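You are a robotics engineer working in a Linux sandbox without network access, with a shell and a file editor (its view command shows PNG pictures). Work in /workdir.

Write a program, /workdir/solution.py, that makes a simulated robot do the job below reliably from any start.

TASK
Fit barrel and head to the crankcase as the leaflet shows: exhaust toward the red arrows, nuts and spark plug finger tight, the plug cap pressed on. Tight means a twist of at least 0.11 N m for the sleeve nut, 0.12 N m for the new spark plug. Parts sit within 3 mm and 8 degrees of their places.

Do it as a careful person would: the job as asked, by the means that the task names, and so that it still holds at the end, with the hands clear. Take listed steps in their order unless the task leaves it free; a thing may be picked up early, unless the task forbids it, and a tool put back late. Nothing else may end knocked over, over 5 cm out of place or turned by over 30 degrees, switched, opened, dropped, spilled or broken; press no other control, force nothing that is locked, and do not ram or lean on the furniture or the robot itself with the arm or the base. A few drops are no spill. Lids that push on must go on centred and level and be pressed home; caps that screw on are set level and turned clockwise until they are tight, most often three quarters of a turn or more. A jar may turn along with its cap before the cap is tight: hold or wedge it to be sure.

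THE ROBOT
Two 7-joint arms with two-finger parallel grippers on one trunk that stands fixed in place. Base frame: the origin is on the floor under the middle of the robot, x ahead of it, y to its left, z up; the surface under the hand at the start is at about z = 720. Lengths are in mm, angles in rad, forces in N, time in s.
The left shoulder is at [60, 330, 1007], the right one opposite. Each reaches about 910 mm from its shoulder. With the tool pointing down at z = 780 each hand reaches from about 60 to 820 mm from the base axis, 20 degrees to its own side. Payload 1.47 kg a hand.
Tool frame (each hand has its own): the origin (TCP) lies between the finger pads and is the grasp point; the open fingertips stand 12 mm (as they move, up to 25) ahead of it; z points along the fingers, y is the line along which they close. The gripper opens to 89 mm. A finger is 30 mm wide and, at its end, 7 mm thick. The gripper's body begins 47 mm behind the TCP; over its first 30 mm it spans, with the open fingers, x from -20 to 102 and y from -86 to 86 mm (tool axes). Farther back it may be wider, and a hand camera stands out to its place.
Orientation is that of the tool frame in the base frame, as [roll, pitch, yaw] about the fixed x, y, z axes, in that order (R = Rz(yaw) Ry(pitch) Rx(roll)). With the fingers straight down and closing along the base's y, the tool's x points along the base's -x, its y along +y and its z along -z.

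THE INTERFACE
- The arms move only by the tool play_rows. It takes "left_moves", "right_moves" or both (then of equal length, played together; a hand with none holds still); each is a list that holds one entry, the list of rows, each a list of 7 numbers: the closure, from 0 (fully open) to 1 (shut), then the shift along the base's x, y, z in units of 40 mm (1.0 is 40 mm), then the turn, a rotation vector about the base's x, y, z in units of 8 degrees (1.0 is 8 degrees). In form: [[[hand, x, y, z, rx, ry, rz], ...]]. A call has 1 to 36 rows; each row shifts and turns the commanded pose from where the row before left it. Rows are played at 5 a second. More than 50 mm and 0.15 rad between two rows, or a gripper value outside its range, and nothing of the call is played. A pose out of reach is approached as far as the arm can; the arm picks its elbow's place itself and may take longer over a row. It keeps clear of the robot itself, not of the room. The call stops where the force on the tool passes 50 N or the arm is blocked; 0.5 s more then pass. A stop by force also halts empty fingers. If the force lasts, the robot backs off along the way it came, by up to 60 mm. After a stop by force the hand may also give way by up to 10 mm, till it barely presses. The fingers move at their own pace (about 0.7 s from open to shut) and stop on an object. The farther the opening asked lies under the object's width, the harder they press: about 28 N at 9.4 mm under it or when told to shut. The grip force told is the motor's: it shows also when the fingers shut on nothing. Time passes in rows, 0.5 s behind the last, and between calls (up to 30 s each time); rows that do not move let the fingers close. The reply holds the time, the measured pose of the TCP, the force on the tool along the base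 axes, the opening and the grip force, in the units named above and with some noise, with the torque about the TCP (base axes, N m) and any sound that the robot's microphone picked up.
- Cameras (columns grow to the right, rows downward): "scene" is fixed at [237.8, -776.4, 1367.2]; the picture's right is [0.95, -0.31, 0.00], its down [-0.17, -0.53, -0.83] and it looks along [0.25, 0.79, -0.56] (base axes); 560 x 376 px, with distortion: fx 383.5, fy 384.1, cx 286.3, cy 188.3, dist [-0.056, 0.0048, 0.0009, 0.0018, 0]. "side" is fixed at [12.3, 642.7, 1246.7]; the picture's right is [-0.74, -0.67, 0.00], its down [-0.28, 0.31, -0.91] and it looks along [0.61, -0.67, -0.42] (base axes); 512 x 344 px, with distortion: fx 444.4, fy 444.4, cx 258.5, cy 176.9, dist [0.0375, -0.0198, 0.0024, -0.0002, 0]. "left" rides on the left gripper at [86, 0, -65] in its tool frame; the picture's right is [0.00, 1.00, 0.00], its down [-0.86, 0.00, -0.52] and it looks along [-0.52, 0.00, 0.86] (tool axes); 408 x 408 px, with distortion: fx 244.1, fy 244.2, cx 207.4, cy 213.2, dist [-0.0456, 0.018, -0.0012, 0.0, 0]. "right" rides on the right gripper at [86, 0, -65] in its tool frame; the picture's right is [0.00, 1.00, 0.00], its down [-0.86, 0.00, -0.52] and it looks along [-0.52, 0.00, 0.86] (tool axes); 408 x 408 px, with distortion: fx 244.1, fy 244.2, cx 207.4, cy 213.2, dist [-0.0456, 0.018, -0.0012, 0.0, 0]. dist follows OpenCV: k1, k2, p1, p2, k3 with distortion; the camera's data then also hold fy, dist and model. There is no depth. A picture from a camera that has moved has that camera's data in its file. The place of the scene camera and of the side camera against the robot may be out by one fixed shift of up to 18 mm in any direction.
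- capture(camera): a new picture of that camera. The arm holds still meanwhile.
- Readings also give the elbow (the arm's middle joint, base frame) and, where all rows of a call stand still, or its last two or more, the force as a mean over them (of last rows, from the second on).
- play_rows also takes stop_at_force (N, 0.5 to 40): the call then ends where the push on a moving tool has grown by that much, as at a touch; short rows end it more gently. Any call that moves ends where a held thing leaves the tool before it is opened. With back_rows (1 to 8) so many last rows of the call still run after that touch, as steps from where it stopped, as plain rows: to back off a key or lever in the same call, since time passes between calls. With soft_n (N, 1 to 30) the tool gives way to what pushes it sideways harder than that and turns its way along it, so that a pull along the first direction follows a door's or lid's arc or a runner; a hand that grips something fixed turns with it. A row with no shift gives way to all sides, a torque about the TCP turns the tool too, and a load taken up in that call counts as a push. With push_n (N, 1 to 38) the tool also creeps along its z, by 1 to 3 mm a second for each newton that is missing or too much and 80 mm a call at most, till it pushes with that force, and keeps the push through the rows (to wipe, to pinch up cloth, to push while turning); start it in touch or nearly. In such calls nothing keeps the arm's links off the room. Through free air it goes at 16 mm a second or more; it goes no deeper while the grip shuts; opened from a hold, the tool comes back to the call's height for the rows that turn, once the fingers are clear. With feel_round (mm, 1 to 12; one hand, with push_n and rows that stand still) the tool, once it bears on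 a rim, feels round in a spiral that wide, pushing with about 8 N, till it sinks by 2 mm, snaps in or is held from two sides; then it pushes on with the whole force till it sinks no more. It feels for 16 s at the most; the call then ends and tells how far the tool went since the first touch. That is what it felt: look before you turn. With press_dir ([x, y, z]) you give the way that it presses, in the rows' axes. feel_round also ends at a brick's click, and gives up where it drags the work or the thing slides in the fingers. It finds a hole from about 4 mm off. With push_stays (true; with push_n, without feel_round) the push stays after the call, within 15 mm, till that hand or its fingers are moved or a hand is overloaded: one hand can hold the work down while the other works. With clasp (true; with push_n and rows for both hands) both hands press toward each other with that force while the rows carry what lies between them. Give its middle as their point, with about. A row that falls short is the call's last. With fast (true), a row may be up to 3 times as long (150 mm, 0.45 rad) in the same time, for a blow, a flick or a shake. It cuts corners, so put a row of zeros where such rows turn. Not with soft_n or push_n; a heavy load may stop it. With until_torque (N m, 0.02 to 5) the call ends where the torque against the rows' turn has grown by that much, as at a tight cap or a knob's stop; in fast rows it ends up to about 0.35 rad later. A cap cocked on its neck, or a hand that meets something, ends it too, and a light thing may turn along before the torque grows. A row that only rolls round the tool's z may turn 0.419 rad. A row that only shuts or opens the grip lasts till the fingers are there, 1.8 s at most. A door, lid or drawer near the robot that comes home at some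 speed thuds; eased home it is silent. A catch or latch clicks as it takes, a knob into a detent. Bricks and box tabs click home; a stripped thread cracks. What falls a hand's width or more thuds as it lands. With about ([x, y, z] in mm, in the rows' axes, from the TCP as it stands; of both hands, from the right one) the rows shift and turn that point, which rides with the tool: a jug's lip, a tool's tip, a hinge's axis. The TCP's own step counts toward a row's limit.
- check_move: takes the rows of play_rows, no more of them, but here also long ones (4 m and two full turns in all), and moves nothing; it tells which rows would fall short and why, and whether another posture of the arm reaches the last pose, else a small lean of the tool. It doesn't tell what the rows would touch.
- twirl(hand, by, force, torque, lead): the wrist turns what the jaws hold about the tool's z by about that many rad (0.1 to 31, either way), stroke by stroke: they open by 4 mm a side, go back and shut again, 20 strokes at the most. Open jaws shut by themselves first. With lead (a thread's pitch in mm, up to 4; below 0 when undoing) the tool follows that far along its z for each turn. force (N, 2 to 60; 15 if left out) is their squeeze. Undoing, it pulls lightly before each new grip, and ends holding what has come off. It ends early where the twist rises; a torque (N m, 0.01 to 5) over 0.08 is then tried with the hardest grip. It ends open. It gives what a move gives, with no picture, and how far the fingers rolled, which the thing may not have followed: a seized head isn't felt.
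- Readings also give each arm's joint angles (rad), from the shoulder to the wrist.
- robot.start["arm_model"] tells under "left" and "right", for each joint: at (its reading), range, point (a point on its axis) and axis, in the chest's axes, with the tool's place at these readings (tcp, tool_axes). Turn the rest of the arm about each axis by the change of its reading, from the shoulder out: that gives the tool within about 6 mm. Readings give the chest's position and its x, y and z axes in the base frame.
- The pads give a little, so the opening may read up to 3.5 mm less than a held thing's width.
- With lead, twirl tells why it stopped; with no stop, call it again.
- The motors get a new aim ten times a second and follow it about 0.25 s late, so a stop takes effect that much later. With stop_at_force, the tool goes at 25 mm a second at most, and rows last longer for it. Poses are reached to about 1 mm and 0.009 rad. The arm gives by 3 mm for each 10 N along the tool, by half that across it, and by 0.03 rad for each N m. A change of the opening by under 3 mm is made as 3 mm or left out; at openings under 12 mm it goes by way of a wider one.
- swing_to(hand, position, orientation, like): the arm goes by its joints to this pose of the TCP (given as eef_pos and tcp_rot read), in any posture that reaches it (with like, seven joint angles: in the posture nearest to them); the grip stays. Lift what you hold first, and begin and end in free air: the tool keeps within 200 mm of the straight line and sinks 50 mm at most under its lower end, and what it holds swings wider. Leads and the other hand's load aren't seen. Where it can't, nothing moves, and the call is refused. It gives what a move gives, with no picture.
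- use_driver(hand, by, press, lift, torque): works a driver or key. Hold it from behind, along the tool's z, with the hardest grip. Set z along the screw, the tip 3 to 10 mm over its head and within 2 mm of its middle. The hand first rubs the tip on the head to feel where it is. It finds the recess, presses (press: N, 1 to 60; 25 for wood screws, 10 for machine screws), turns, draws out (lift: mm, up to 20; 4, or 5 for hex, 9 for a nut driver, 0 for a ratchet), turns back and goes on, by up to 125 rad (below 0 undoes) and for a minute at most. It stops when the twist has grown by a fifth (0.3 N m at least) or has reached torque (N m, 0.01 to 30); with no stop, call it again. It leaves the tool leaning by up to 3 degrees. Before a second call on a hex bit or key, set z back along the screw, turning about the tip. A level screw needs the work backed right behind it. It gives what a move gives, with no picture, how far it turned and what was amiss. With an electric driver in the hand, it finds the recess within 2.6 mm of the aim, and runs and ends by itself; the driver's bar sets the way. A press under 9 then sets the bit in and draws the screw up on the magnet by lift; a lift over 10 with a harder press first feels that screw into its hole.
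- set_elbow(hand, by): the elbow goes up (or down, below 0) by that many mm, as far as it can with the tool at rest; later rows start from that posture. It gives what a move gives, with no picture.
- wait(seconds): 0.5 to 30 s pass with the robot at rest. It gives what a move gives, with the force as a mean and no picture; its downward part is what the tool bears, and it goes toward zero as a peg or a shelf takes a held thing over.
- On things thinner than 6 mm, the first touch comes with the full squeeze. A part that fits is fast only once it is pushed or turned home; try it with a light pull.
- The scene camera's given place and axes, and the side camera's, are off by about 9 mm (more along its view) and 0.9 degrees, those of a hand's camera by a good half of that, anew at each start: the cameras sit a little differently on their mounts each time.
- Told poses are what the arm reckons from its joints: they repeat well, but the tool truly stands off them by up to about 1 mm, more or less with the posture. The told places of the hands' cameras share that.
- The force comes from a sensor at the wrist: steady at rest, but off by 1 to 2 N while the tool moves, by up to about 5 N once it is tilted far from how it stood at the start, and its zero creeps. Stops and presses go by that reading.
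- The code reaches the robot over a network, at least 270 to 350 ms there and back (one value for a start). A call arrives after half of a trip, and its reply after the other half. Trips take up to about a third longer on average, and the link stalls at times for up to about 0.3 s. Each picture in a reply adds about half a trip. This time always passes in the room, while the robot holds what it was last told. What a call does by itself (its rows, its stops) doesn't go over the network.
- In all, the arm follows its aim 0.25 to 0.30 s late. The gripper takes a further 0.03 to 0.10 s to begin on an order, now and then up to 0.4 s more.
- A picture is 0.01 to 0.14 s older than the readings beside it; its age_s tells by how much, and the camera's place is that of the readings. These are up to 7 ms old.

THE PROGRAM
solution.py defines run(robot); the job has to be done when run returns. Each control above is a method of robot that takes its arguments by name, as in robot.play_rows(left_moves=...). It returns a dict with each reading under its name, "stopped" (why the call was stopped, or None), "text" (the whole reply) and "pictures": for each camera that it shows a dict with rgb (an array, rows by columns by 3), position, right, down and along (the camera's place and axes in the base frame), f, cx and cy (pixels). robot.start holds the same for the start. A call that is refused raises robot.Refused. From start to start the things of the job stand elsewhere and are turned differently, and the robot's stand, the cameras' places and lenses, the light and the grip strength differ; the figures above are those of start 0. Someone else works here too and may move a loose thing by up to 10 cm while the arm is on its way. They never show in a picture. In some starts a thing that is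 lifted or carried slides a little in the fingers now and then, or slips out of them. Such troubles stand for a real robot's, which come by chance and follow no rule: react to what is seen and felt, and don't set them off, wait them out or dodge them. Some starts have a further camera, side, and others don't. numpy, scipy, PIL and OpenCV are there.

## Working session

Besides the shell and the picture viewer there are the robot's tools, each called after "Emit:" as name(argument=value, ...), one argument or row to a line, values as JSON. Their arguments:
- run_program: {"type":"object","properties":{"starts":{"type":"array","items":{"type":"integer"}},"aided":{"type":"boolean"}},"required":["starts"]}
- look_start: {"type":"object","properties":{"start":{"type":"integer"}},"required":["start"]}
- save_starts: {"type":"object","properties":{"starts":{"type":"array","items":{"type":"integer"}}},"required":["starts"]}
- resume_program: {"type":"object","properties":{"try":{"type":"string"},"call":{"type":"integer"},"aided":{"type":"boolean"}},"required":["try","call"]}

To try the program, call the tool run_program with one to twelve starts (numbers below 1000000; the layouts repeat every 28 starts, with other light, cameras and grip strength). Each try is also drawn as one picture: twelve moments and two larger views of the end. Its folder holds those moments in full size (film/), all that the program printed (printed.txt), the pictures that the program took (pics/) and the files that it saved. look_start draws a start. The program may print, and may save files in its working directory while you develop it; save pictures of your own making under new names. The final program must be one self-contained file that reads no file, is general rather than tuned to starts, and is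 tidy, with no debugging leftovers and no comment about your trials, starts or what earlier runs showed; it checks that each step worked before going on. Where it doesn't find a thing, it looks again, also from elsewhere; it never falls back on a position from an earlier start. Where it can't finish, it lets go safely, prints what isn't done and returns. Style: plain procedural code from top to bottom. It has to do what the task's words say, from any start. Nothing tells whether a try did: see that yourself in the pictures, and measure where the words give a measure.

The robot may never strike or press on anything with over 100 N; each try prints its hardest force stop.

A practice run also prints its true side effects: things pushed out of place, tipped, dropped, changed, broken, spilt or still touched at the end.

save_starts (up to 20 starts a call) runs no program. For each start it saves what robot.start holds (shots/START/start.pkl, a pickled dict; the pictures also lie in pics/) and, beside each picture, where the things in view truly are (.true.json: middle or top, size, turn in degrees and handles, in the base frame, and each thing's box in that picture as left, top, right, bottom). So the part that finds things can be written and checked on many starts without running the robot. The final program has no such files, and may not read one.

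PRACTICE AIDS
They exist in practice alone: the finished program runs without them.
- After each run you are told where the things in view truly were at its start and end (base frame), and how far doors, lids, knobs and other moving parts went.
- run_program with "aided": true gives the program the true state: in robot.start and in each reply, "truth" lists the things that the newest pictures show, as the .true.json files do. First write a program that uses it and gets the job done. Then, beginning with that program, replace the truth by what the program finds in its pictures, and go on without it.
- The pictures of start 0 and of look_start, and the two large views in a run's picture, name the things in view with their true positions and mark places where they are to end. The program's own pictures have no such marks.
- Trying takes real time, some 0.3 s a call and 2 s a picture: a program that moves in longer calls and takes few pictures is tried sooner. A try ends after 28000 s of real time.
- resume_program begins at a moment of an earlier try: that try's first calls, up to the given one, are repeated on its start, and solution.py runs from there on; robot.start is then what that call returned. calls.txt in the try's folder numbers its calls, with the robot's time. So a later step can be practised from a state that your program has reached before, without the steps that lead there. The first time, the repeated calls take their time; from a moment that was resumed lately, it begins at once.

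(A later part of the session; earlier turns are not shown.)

View /tmp/a.png

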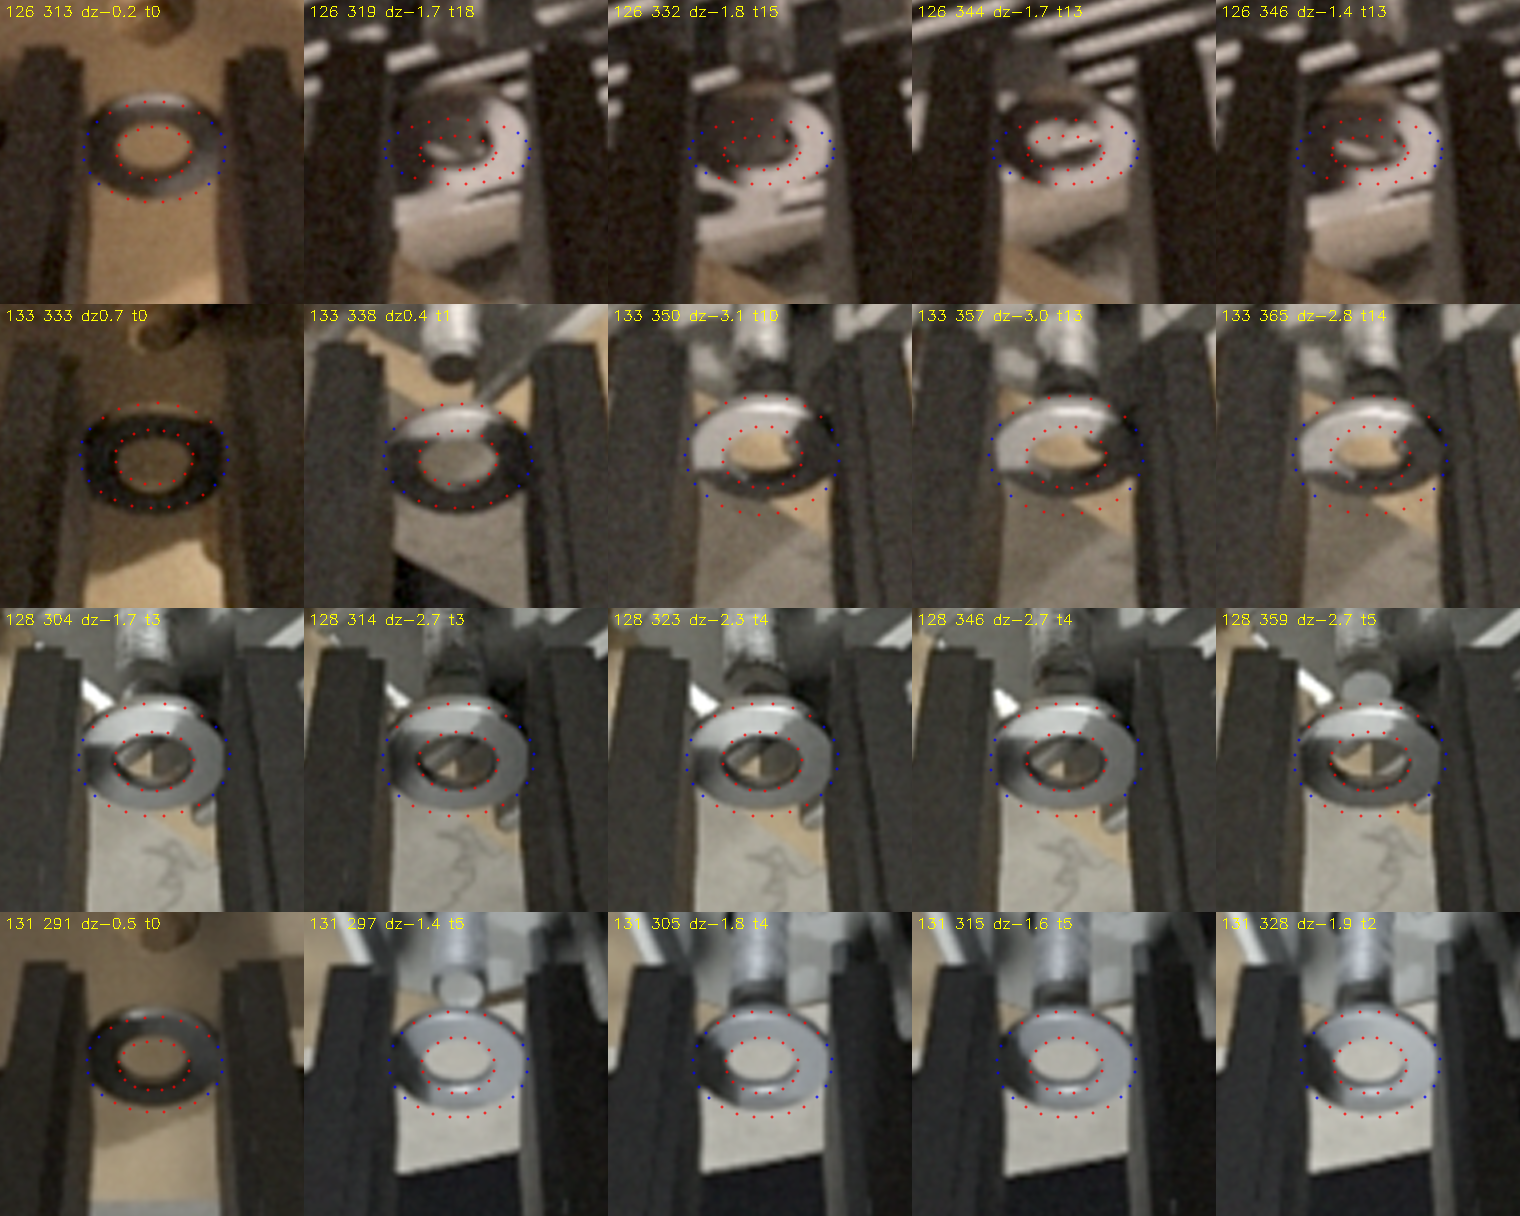

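```bash
cd /workdir; wc -l src/*.py; cat src/e_hand.py
```

```text
  460 src/a_base.py
  295 src/b_vision.py
  312 src/c_plan.py
  331 src/d_find.py
  303 src/e_hand.py
  169 src/y_main.py
 1870 total


# ---------------------------------------------------------------- handling

def gripping(hand):
    return opening(hand) > W['asked'][hand] + 1.5 and W['now'][hand + '_grip_force'] > 8


def holding():
    hand = W['held']['hand']
    return opening(hand) > W['asked'][hand] + 1.5


def check_grip():
    if not holding():
        raise Trouble('the %s slipped out of the fingers' % W['held']['kind'])


def slide(hand, distance, step, limit):
    """Lowers the hand in steps, giving way sideways, till it is that far down or is held up; returns the way left."""
    play(hand, [STILL] * 2)
    zero, left, give = felt(hand), distance, np.zeros(3)
    bottom = pose(hand)[0][2] - distance
    for _ in range(int(2 * distance / step) + 12):
        if left < 0.5:
            break
        length = min(step, left)
        rows = int(np.ceil(length / 2))
        guard = dict(stop_at_force=limit + 2) if rows > 1 else {}
        stopped = play(hand, [((give - length * UP) / rows, np.zeros(3))] * rows + [STILL] * 2, **guard)
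        before, left, push = left, pose(hand)[0][2] - bottom, felt(hand) - zero
        if W['held']:
            check_grip()
        if before - left < 1 if stopped else push[2] > limit:
            break
        give = 0.12 * push * [1, 1, 0] * (np.hypot(*push[:2]) > 1.2 and not stopped)
    return left


def take(part, grip):
    """Takes a loose part with a planned grip, put right by a last look, and lifts it; one on the studs is levelled first."""
    hand, name, kind = grip['hand'], part['kind'], KINDS[part['kind']]
    go(hand, grip['q'], grip['p'] + grip['rise'] * UP, grip['R'], grip['opening'])
    p, R, score = fit([look(hand)], *outline(part), part['p'], part['R'], (4, 4, 0, 0, 0, 6 * (name != 'washer')))
    turned = R @ part['R'].T
    if score < 0.35 or np.linalg.norm(p - part['p']) > 6 or np.linalg.norm(rotvec(turned)) > 0.2:
        raise Trouble('the %s is not where it was' % name)
    goal, Rg = p + turned @ (grip['p'] - part['p']), turned @ grip['R']
    part.update(p=p, R=R)
    settle(hand, np.zeros(3), goal + (grip['rise'] - 6) * UP, Rg, 0.6)
    left = slide(hand, pose(hand)[0][2] - goal[2], 30, 6)
    if left < 2.5 and lies_flat(part):
        slide(hand, 16, 1.5, 22)
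    if left < 2.5:
        jaws(hand, kind['shut'])
    missed = Rg.T @ (pose(hand)[0] - goal) * [1, 0, 1]
    if lies_flat(part):
        shift(hand, 12 * UP, step=2)
    if left >= 2.5 or not gripping(hand) or ('rough' not in grip and abs(opening(hand) - grip['width']) > 4):
        jaws(hand, grip['opening'])
        shift(hand, grip['rise'] * UP)
        raise Trouble('the fingers did not get hold of the %s' % name)
    W['held'] = dict(in_tool(goal + Rg @ missed, Rg, part), hand=hand, had=part['R'])
    W['loose'] = [each for each in W['loose'] if each is not part]
    if p[2] > STUD_TOP - 30:
        goal = at(0, 0, STUD_TOP + 4) - upright(hand) @ W['held']['p']
        must_move(hand, goal, upright(hand), step=1.5)
    must_move(hand, goal + grip['rise'] * UP, step=8)
    check_grip()


def load_pose():
    """The place and axes of the held part."""
    held = W['held']
    p, R = pose(held['hand'])
    return p + R @ held['p'], R @ held['R']


def measure_load(in_doubt=False):
    """Measures how the part sits in the fingers; that it has slid there must show clearly, unless it is suspected."""
    check_grip()
    held = W['held']
    hand, kind = held['hand'], KINDS[held['kind']]
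    view, (p, R), (tcp, Rt) = look(hand), load_pose(), pose(hand)
    ray, pads = unit(p - view['place']), tcp + 18 * Rt[:, 2]
    across = unit(np.cross(Rt[:, 1], ray))
    basis = np.array([across, np.cross(ray, across), ray]).T
    firm = fit([view], kind['shape'], kind['colour'], p, R, (1, 0.5, 0.25, 0.5, 1, 0.5), (5, 3, 2, 2), basis)
    slid = max((fit([view], kind['shape'], kind['colour'], pads + swung @ (p - pads) + far * Rt[:, 2], swung @ R,
                    (5, 0.7, 3, 0.7, 7, 0.7), (9, 5, 3, 2, 2), basis)
                for far in (-4, 0, 4, 9) for swung in turn(Rt[:, 1], [0, -10, 10])), key=lambda each: each[2])
    plain = kind['width'] > 25 or (in_doubt and 'radius' in kind)
    p, R, score = slid if slid[2] > (firm[2] + 0.08 if plain else 1.4 * firm[2] + 0.15) else firm
    if score > (0.3 if kind['width'] > 25 or 'radius' in kind else 0.6):
        held.update(in_tool(tcp, Rt, dict(held, p=p, R=R)))
    return view


def let_go(lift):
    hand = W['held']['hand']
    jaws(hand, min(opening(hand) + 9, OPEN))
    W['held'] = None
    shift(hand, lift * UP, step=10)


def lay_down(place):
    """Lays the held part on a free spot of the board."""
    held = W['held']
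    hand, name = held['hand'], held['kind']
    for option in laying_options(hand, held, place, opening(hand))[:1]:
        travel(hand, option['q'], option['p'], option['R'])
        slide(hand, 29, 30, 4)
        p, R = load_pose()
        W['loose'].insert(0, dict(kind=name, p=resting(name, p), R=lying(heading(R[:, 2])) if 'radius' in KINDS[name] else R))
        return let_go(30)
    raise Trouble('no room to lay the %s down' % name)


def push_aside(part, push):
    """Pushes a loose part along the bench with the shut fingers."""
    hand, start = push['hand'], push['p']
    go(hand, push['q'], start + RISE * UP, push['R'], 0)
    settle(hand, np.zeros(3), start + (RISE - 6) * UP, push['R'], 0.6)
    if slide(hand, pose(hand)[0][2] - start[2], 30, 6) < 2.5:
        shift(hand, push['way'], step=10, stop_at_force=12)
    part['p'] = part['p'] + (pose(hand)[0] - start) * [1, 1, 0]
    W['loose'].sort(key=lambda each: each is not part)
    shift(hand, RISE * UP, step=10)


def fetch(name, place):
    """Takes a part of this kind so that it can be fitted; one that lies awkwardly is first got somewhere better."""
    for shifts in range(5):
        if not loose(name):
            raise Trouble('no %s was found' % name)
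        part = loose(name)[W['dice'].integers(len(loose(name))) if W['shuffle'] > 1 and not shifts else 0]
        grip = plan_fitting(part, place) if examine(part) else None
        if grip:
            return take(part, grip)
        push = plan_pushing(part)
        if push:
            push_aside(part, push)
        else:
            take(part, dict(plan_shifting(part, place), rough=True))
            lay_down(place)
    raise Trouble('the %s could not be laid so as to fit it' % name)


def upright(hand):
    """The tool's axes, turned so that the held part is upright and, if it is square, in line with the studs."""
    axes = load_pose()[1]
    R = align(axes[:, 2], UP)
    if KINDS[W['held']['kind']]['width'] > 25:
        R = turn(UP, 45 - (heading(W['engine'][1].T @ R @ axes[:, 0]) + 45) % 90) @ R
    return R @ pose(hand)[1]


def engine_offset(view):
    """The shift and turn by which this picture shows the engine off its assumed place, if its head or plate shows."""
    if 'base gasket' in W['wanted']:
        p, R, score = fit([view], PLATE_BODY, 'green', at(0, 0, PLATE), W['engine'][1], (2, 2, 0, 0, 0, 1), (5, 3, 2))
        return (p - at(0, 0, PLATE)) * 0.7 * (score > 0.4), R @ W['engine'][1].T if score > 0.4 else np.eye(3)
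    if 'head' not in W['wanted']:
        p, _, score = fit([view], HEAD, 'light', at(0, 0, HEAD_FOOT), W['exhaust'], (1, 1, 0, 0, 0, 0), (3, 2, 2))
        return (p - at(0, 0, HEAD_FOOT)) * min(score / 0.5, 1), np.eye(3)
    return np.zeros(3), np.eye(3)


def feel_on(place):
    """Tries the held part lightly at its place; where it meets a rim there, the hand feels round for the way on."""
    held = W['held']
    hand, kind = held['hand'], KINDS[held['kind']]
    for attempt, spin in enumerate((0, 0.6, -0.6, 1.2, -1.2)):
        off, turned = engine_offset(look(hand) if attempt and held['kind'] == 'washer' else measure_load(attempt > 0))
        aim = place * [1, 1, 0] + off + (kind['entry'] + 2.5) * UP + 0.4 * attempt * W['dice'].normal(0, [1, 1, 0])
        settle(hand, held['p'], aim, turn(UP, spin) @ turned @ upright(hand))
        if slide(hand, 6, 0.8, kind['touch']) > 1:
            play(hand, [STILL] * 2, push_n=kind['touch'] + 1, feel_round=4 + attempt, press_dir=[0, 0, -1])
            check_grip()
        if load_pose()[0][2] < aim[2] - 4.8:
            return
        shift(hand, (aim[2] + 8 - load_pose()[0][2]) * UP, step=5)
    raise Trouble('the %s did not go on' % held['kind'])


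def press(hand, most):
    """Presses down, harder step by step, till a snap is heard or the force is that high; then eases off."""
    play(hand, [STILL] * 2)
    zero = felt(hand)
    for _ in range(40):
        stopped = play(hand, [(-1.2 * UP, np.zeros(3)), STILL, STILL])
        if 'snap' in W['heard'] or stopped or (felt(hand) - zero)[2] > most:
            break
    if 'snap' in W['heard']:
        shift(hand, -1.5 * UP)
    for _ in range(6):
        if (felt(hand) - zero)[2] > 4:
            shift(hand, (felt(hand) - zero)[2] / 3.5 * UP, step=3)


def put_on(place):
    """Brings the held part over its place, feels for the way on and slides it down."""
    held = W['held']
    hand, name, kind = held['hand'], held['kind'], KINDS[held['kind']]
    measure_load()
    for least in (0.3, -1, -2.5, -5):
        seats = seat_options(hand, held, place, held['had'], least)
        if seats:
            break
    else:
        raise Trouble('the %s cannot be fitted in this grip' % name)
    travel(hand, seats[0]['q'], seats[0]['p'], seats[0]['R'])
    feel_on(place)
    if name == 'washer':
        return
    for _ in range(3):
        slide(hand, load_pose()[0][2] - kind['low'] + 3 * (kind['low'] == kind['home']), kind['step'], kind['push'])
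        measure_load()
        if load_pose()[0][2] < kind['low'] + 3:
            return
    raise Trouble('the %s did not slide down' % name)


def press_cap(place):
    """Presses on the cap's top with the shut fingers, for a cap that takes more than a grip on its sides can give."""
    poses = [(*pinch(place * [1, 1, 0] + 1022 * UP, yaw, tilt, 0.1, 0), tilt / 8)
             for yaw in range(0, 360, 20) for tilt in (0, 10, 20, 30)]
    p, R, cost = map(np.array, zip(*poses))
    for _, hand, k, q in options(p, R, cost, hand_balls(0), [6, 20], least=0)[:1]:
        go(hand, q, p[k] + 20 * UP, R[k], 0)
        settle(hand, np.zeros(3), p[k] + 5 * UP, R[k], 0.6)
        slide(hand, 12, 1.5, 2)
        press(hand, 43)
        shift(hand, 25 * UP, step=10)
    if 'snap' not in W['heard']:
        raise Trouble('the cap did not snap on')


def twist(hand, place):
    """The torque on the tool about the upright axis through a place."""
    return W['now'][hand + '_wrist_torque'][2] + np.cross(pose(hand)[0] - place, felt(hand))[2] / 1000


def screw_in(name, place):
    """Turns a nut or the plug clockwise, stroke by stroke, until it is tight.

    As the torque's zero drifts, tight means that the reading falls by enough when the jaws let go, or that the
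    hexagon's corners prise the jaws open, which takes more still."""
    top, width, depth, pitch = THREADS[name]
    spot, wide, own = place * [1, 1, 0] + top * UP, 1.155 * width + 7, W['built'][len(W['wanted'])]
    hexagon = own.pop(0)
    try:
        hand, tilt, first, sweep, q = plan_strokes(spot, width, depth)
    finally:
        own.insert(0, hexagon)

    def grip_pose(turned):
        return pinch(spot + pitch * (sweep - turned) / 360 * UP, first - turned, tilt, depth, width)

    def arc(start, end, **guard):
        """Lets the jaws move, then turns the hand round the part; an open hand is first put back on the arc."""
        count = int(np.ceil(abs(end - start) / (8.4 if tilt else 23.7)))
        p, R = map(np.array, zip(pose(hand), *map(grip_pose, np.linspace(start, end, count + 1))))
        rows = list(zip(np.diff(p, axis=0), rotvec(R[1:] @ R[:-1].transpose(0, 2, 1))))
        rows[0] = tuple(0.7 * part for part in rows[0]) if not gripping(hand) else STILL
        return play(hand, [STILL] + rows + [STILL] * 2, **guard)

    p, R = grip_pose(0)
    go(hand, q, p + 30 * UP, R, wide)
    settle(hand, np.zeros(3), p + 24 * UP, R, 0.6)
    if slide(hand, pose(hand)[0][2] - p[2], 30, 5) > 2:
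        raise Trouble('the fingers did not get round the %s' % name)
    turned, skewed = 0, False
    for _ in range(14 * 360 // sweep):
        zero, pull, creeps, flat = twist(hand, spot), felt(hand), 3 * skewed, False
        for step in range(32):
            if turned > (sweep + 16 if creeps else sweep - 2):
                break
            W['asked'][hand] = width - 12
            stopped = arc(turned, turned + 3) if creeps else arc(turned, sweep, until_torque=0.13)
            if not gripping(hand):
                raise Trouble('the %s is not in the fingers' % name)
            turned = (first - heading(pose(hand)[1][:, 0]) + 60) % 360 - 60
            torque, span = twist(hand, spot), opening(hand) / width
            prised, flat, skewed = flat and span > 1.07, flat or span < 1.035, span > 1.05
            if prised or creeps and torque - zero > FINGER_TIGHT + 0.02:
                jaws(hand, wide)
                zero, flat = twist(hand, spot), False
                if prised or torque - zero > FINGER_TIGHT:
                    return shift(hand, 30 * UP, step=10)
            creeps = max(creeps - 1, 2 * bool(stopped), skewed or creeps > 0 and torque - zero > 0.1) * (step < 24)
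        spot += 0.08 * (felt(hand) - pull) * [1, 1, 0]
        start = (turned + 30 * (span > 1.09) + 5) % 60 - 5
        W['asked'][hand] = wide
        arc(turned, start)
        turned = start
    raise Trouble('the %s did not get tight' % name)


# Of each threaded part: the height of its hexagon's top when home, its width, how deep it is gripped, its pitch.
THREADS = {'nut': (952.4, 14, 10.5, 1.25), 'plug': (957, 21, 9, 1.25)}
FINGER_TIGHT = 0.17
GRIP_PRESS = 22
```

```bash
cd /workdir; cat src/y_main.py; ls; ls dev
```

```text
# ------------------------------------------------------------------ the job

def begin(robot):
    W.clear()
    W.update(robot=robot, now=robot.start, dice=np.random.default_rng(0), shuffle=0., busy=None, held=None, loose=[],
             unseen=[], leaflet=None, built={}, mount={}, wood={}, asked=dict.fromkeys(HANDS, OPEN), heard='',
             wanted=['base gasket', 'barrel', 'head gasket', 'head'] + ['washer'] * 4 + ['nut'] * 4 + ['plug', 'cap'])
    learn_arms(robot.start)
    W['home'] = {hand: inverse(hand, shoulder(hand)[None] * [1, 1.7, 1] + [190, 0, 90],
                               tool(40 * np.sign(shoulder(hand)[1]))[None])[0][0] for hand in HANDS}


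def room_taken(name, place, proud):
    """The blocks round a part on the engine; a round one may stand proud of its final height."""
    if name == 'barrel':
        return [block(place, 45, 45, BARREL_TOP, corner=16), block(place - 57 * W['exhaust'][:, 0], 14, 14, 873, 843)]
    if name == 'head':
        return [block(place, 45, 45, 930.6, corner=10), block(place, 13.7, 13.7, 940.2, corner=13.7)]
    pieces = {'nut': [(8, 952.5)], 'plug': [(12, 957.2), (6, 995.5)], 'cap': [(10, 1016)]}.get(name, [])
    return [block(place, radius, radius, top + proud, corner=radius) for radius, top in pieces]


def washer_seen(view, home):
    """Whether a washer's rim shows round a stud, on the side toward the head's corner."""
    out = turn(UP, heading(home - at(0, 0, 0)) + np.arange(-75, 76, 7.5))[:, :, 0]
    spokes, rims = np.arange(7, 12.6, 0.25)[:, None, None] * out, []
    for middle in grid(home, 2.4, 2.4, 0.4).reshape(-1, 3):
        shade = np.log(seen(view, 'grey', middle + spokes) + 8)
        fall = np.median(shade[:-4] - shade[4:], axis=1)
        rims.append(fall[3:5].max() - np.median(fall))
    return max(rims) > 0.12


def shows_in_place(name, place):
    """Looks at a part on the engine, from up to three sides, till it is seen to be home."""
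    kind = KINDS[name]
    home, round_one = place * [1, 1, 0] + kind['home'] * UP, 'radius' in kind
    for yaw in np.add([0, 50, -50], 12 * W['shuffle']):
        if name == 'washer':
            outward = turn(UP, yaw / 2) @ unit(place - at(0, 0, 0))
            if washer_seen(look_at(home + 25 * UP, UP + 0.3 * outward, 130), home):
                return True
            continue
        towards = UP - (1.2 if round_one else 0.9 if name == 'barrel' else 0.4) * turn(UP, yaw) @ W['exhaust'][:, 0]
        view = look_at(home * [1, 1, 0] + max(home[2] + 30 * round_one, STUD_TOP + 8) * UP, towards, 150)
        doubt = (0.3, 0.3, 6, 0, 0, 20 * (name != 'cap')) if round_one else (2, 2, 2, 0, 0, 2)
        p, R, score = max((fit([view], kind['shape'], kind['colour'], home + rise * UP, W['exhaust'] @ turn(UP, spin), doubt)
                           for rise in (0, 7) for spin in (0, 20, 40)[:3 if name in THREADS else 1]),
                          key=lambda each: each[2])
        if score > 0.33 and -6 < p[2] - home[2] < (6 if name.endswith('gasket') else 3):
            if name != 'barrel' or exhaust_seen(view, p, R):
                return True
    return False


def install(name, place):
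    """Fits one part and checks it; what an earlier attempt got done is not done again."""
    kind, step = KINDS[name], len(W['wanted'])
    if step not in W['built']:
        if not W['held']:
            fetch(name, place)
        W['heard'] = ''
        put_on(place)
        if kind['width'] > 25:
            W['engine'] = (load_pose()[0] * [1, 1, 0], W['engine'][1])
        W['built'][step] = room_taken(name, place, 9 if name in THREADS else 2)
        if name == 'cap':
            press(W['held']['hand'], GRIP_PRESS)
        let_go(kind['entry'] - kind['low'] + 14)
    if name in THREADS:
        screw_in(name, place)
    if name == 'cap' and 'snap' not in W['heard']:
        press_cap(place)
    if not shows_in_place(name, place):
        raise Trouble('the %s does not show in its place' % name)
    W['built'][step] = room_taken(name, place, 0)


def get_clear():
    """Opens a hand that grips something fixed, and lifts it till it and its load are clear of things."""
    hand = W['busy']
    play(hand, [STILL] * 3)
    if W['held'] and (not holding() or len(W['wanted']) in W['built']):
        W['held'] = None
    if not W['held'] and gripping(hand):
        jaws(hand, min(opening(hand) + 9, OPEN))
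    for _ in range(6):
        if W['held'] and np.linalg.norm((load_pose()[0] - at(0, 0, 0))[:2]) < 50:
            rise = KINDS[W['held']['kind']]['entry'] + 14 - load_pose()[0][2]
            if rise > 2:
                shift(hand, rise * UP, step=5, stop_at_force=12)


def recover(name, place):
    """After a trouble: frees the hand, lays down what it can take again, and looks at the loose parts anew.

    A part that left the fingers over its place counts as being on there, unless it is found lying about."""
    step = len(W['wanted'])
    if W['held'] and not holding() and np.linalg.norm((load_pose()[0] - place)[:2]) < 10:
        W['built'][step] = room_taken(name, place, 9)
    get_clear()
    if W['held'] and name not in HOLDERS and ('radius' in KINDS[name] or W['shuffle'] % 2 == 0):
        lay_down(place)
    if not W['held']:
        survey()
        if name.endswith('gasket') and not loose(name):
            W['loose'] += cocked_gasket(name)
        if len(loose(name)) >= W['wanted'].count(name):
            W['built'].pop(step, None)


def look_round():
    for attempt in range(3):
        try:
            W['shuffle'] = float(attempt)
            if 'exhaust' not in W:
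                find_engine()
            return survey()
        except Trouble as trouble:
            print(trouble)
    raise Trouble('the work was not found')


def do_job():
    while W['wanted']:
        name = W['wanted'][0]
        place = at(*STUDS[4 - W['wanted'].count(name)]) if name in ('washer', 'nut') else at(0, 0, 0)
        for attempt in range(10):
            try:
                W['shuffle'] = float(attempt)
                if attempt:
                    recover(name, place)
                install(name, place)
                break
            except Trouble as trouble:
                print(trouble)
        else:
            raise Trouble('the %s could not be fitted' % name)
        W['wanted'].pop(0)
        checkpoint(name)


def finish():
    """Lays down what is still held, and takes both arms out of the way."""
    try:
        if W['held']:
            get_clear()
        if W['held']:
            lay_down(at(0, 0, 0))
    except Trouble as trouble:
        print(trouble)
    for hand in sorted(HANDS, key=lambda hand: hand != W['busy']):
        try:
            park(hand)
        except Trouble as trouble:
            print(trouble)


def run(robot):
    begin(robot)
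    try:
        look_round()
        checkpoint('survey')
        do_job()
    except Trouble as trouble:
        print('Stopped: %s. Not done: %s.' % (trouble, ', '.join(W['wanted'])))
    finish()
dev
pics
runs
shots
solution.py
src
start0
truth.txt
__pycache__
base.py
build.py
data.py
dv.py
ex.py
geo.py
kin.py
lay.py
leaf.pkl
lg.sh
lib.py
m1.py
m10.py
m2.py
m3.py
m4.py
m5.py
m6.py
m7.py
m8.py
m9.py
m_late.py
mock.py
mount0.pkl
off.py
off0_left.npy
off0_right.npy
show.py
smoke.py
strokes.py
sub.py
t1.py
t_ik.py
t_plan.py
t_rod.py
t_rough.py
t_way.py
t_way2.py
tq.py
tries.py
tw_press.py
tw_rec.py
wrap.py
x1.py
x_flat.py
x_survey.py
```

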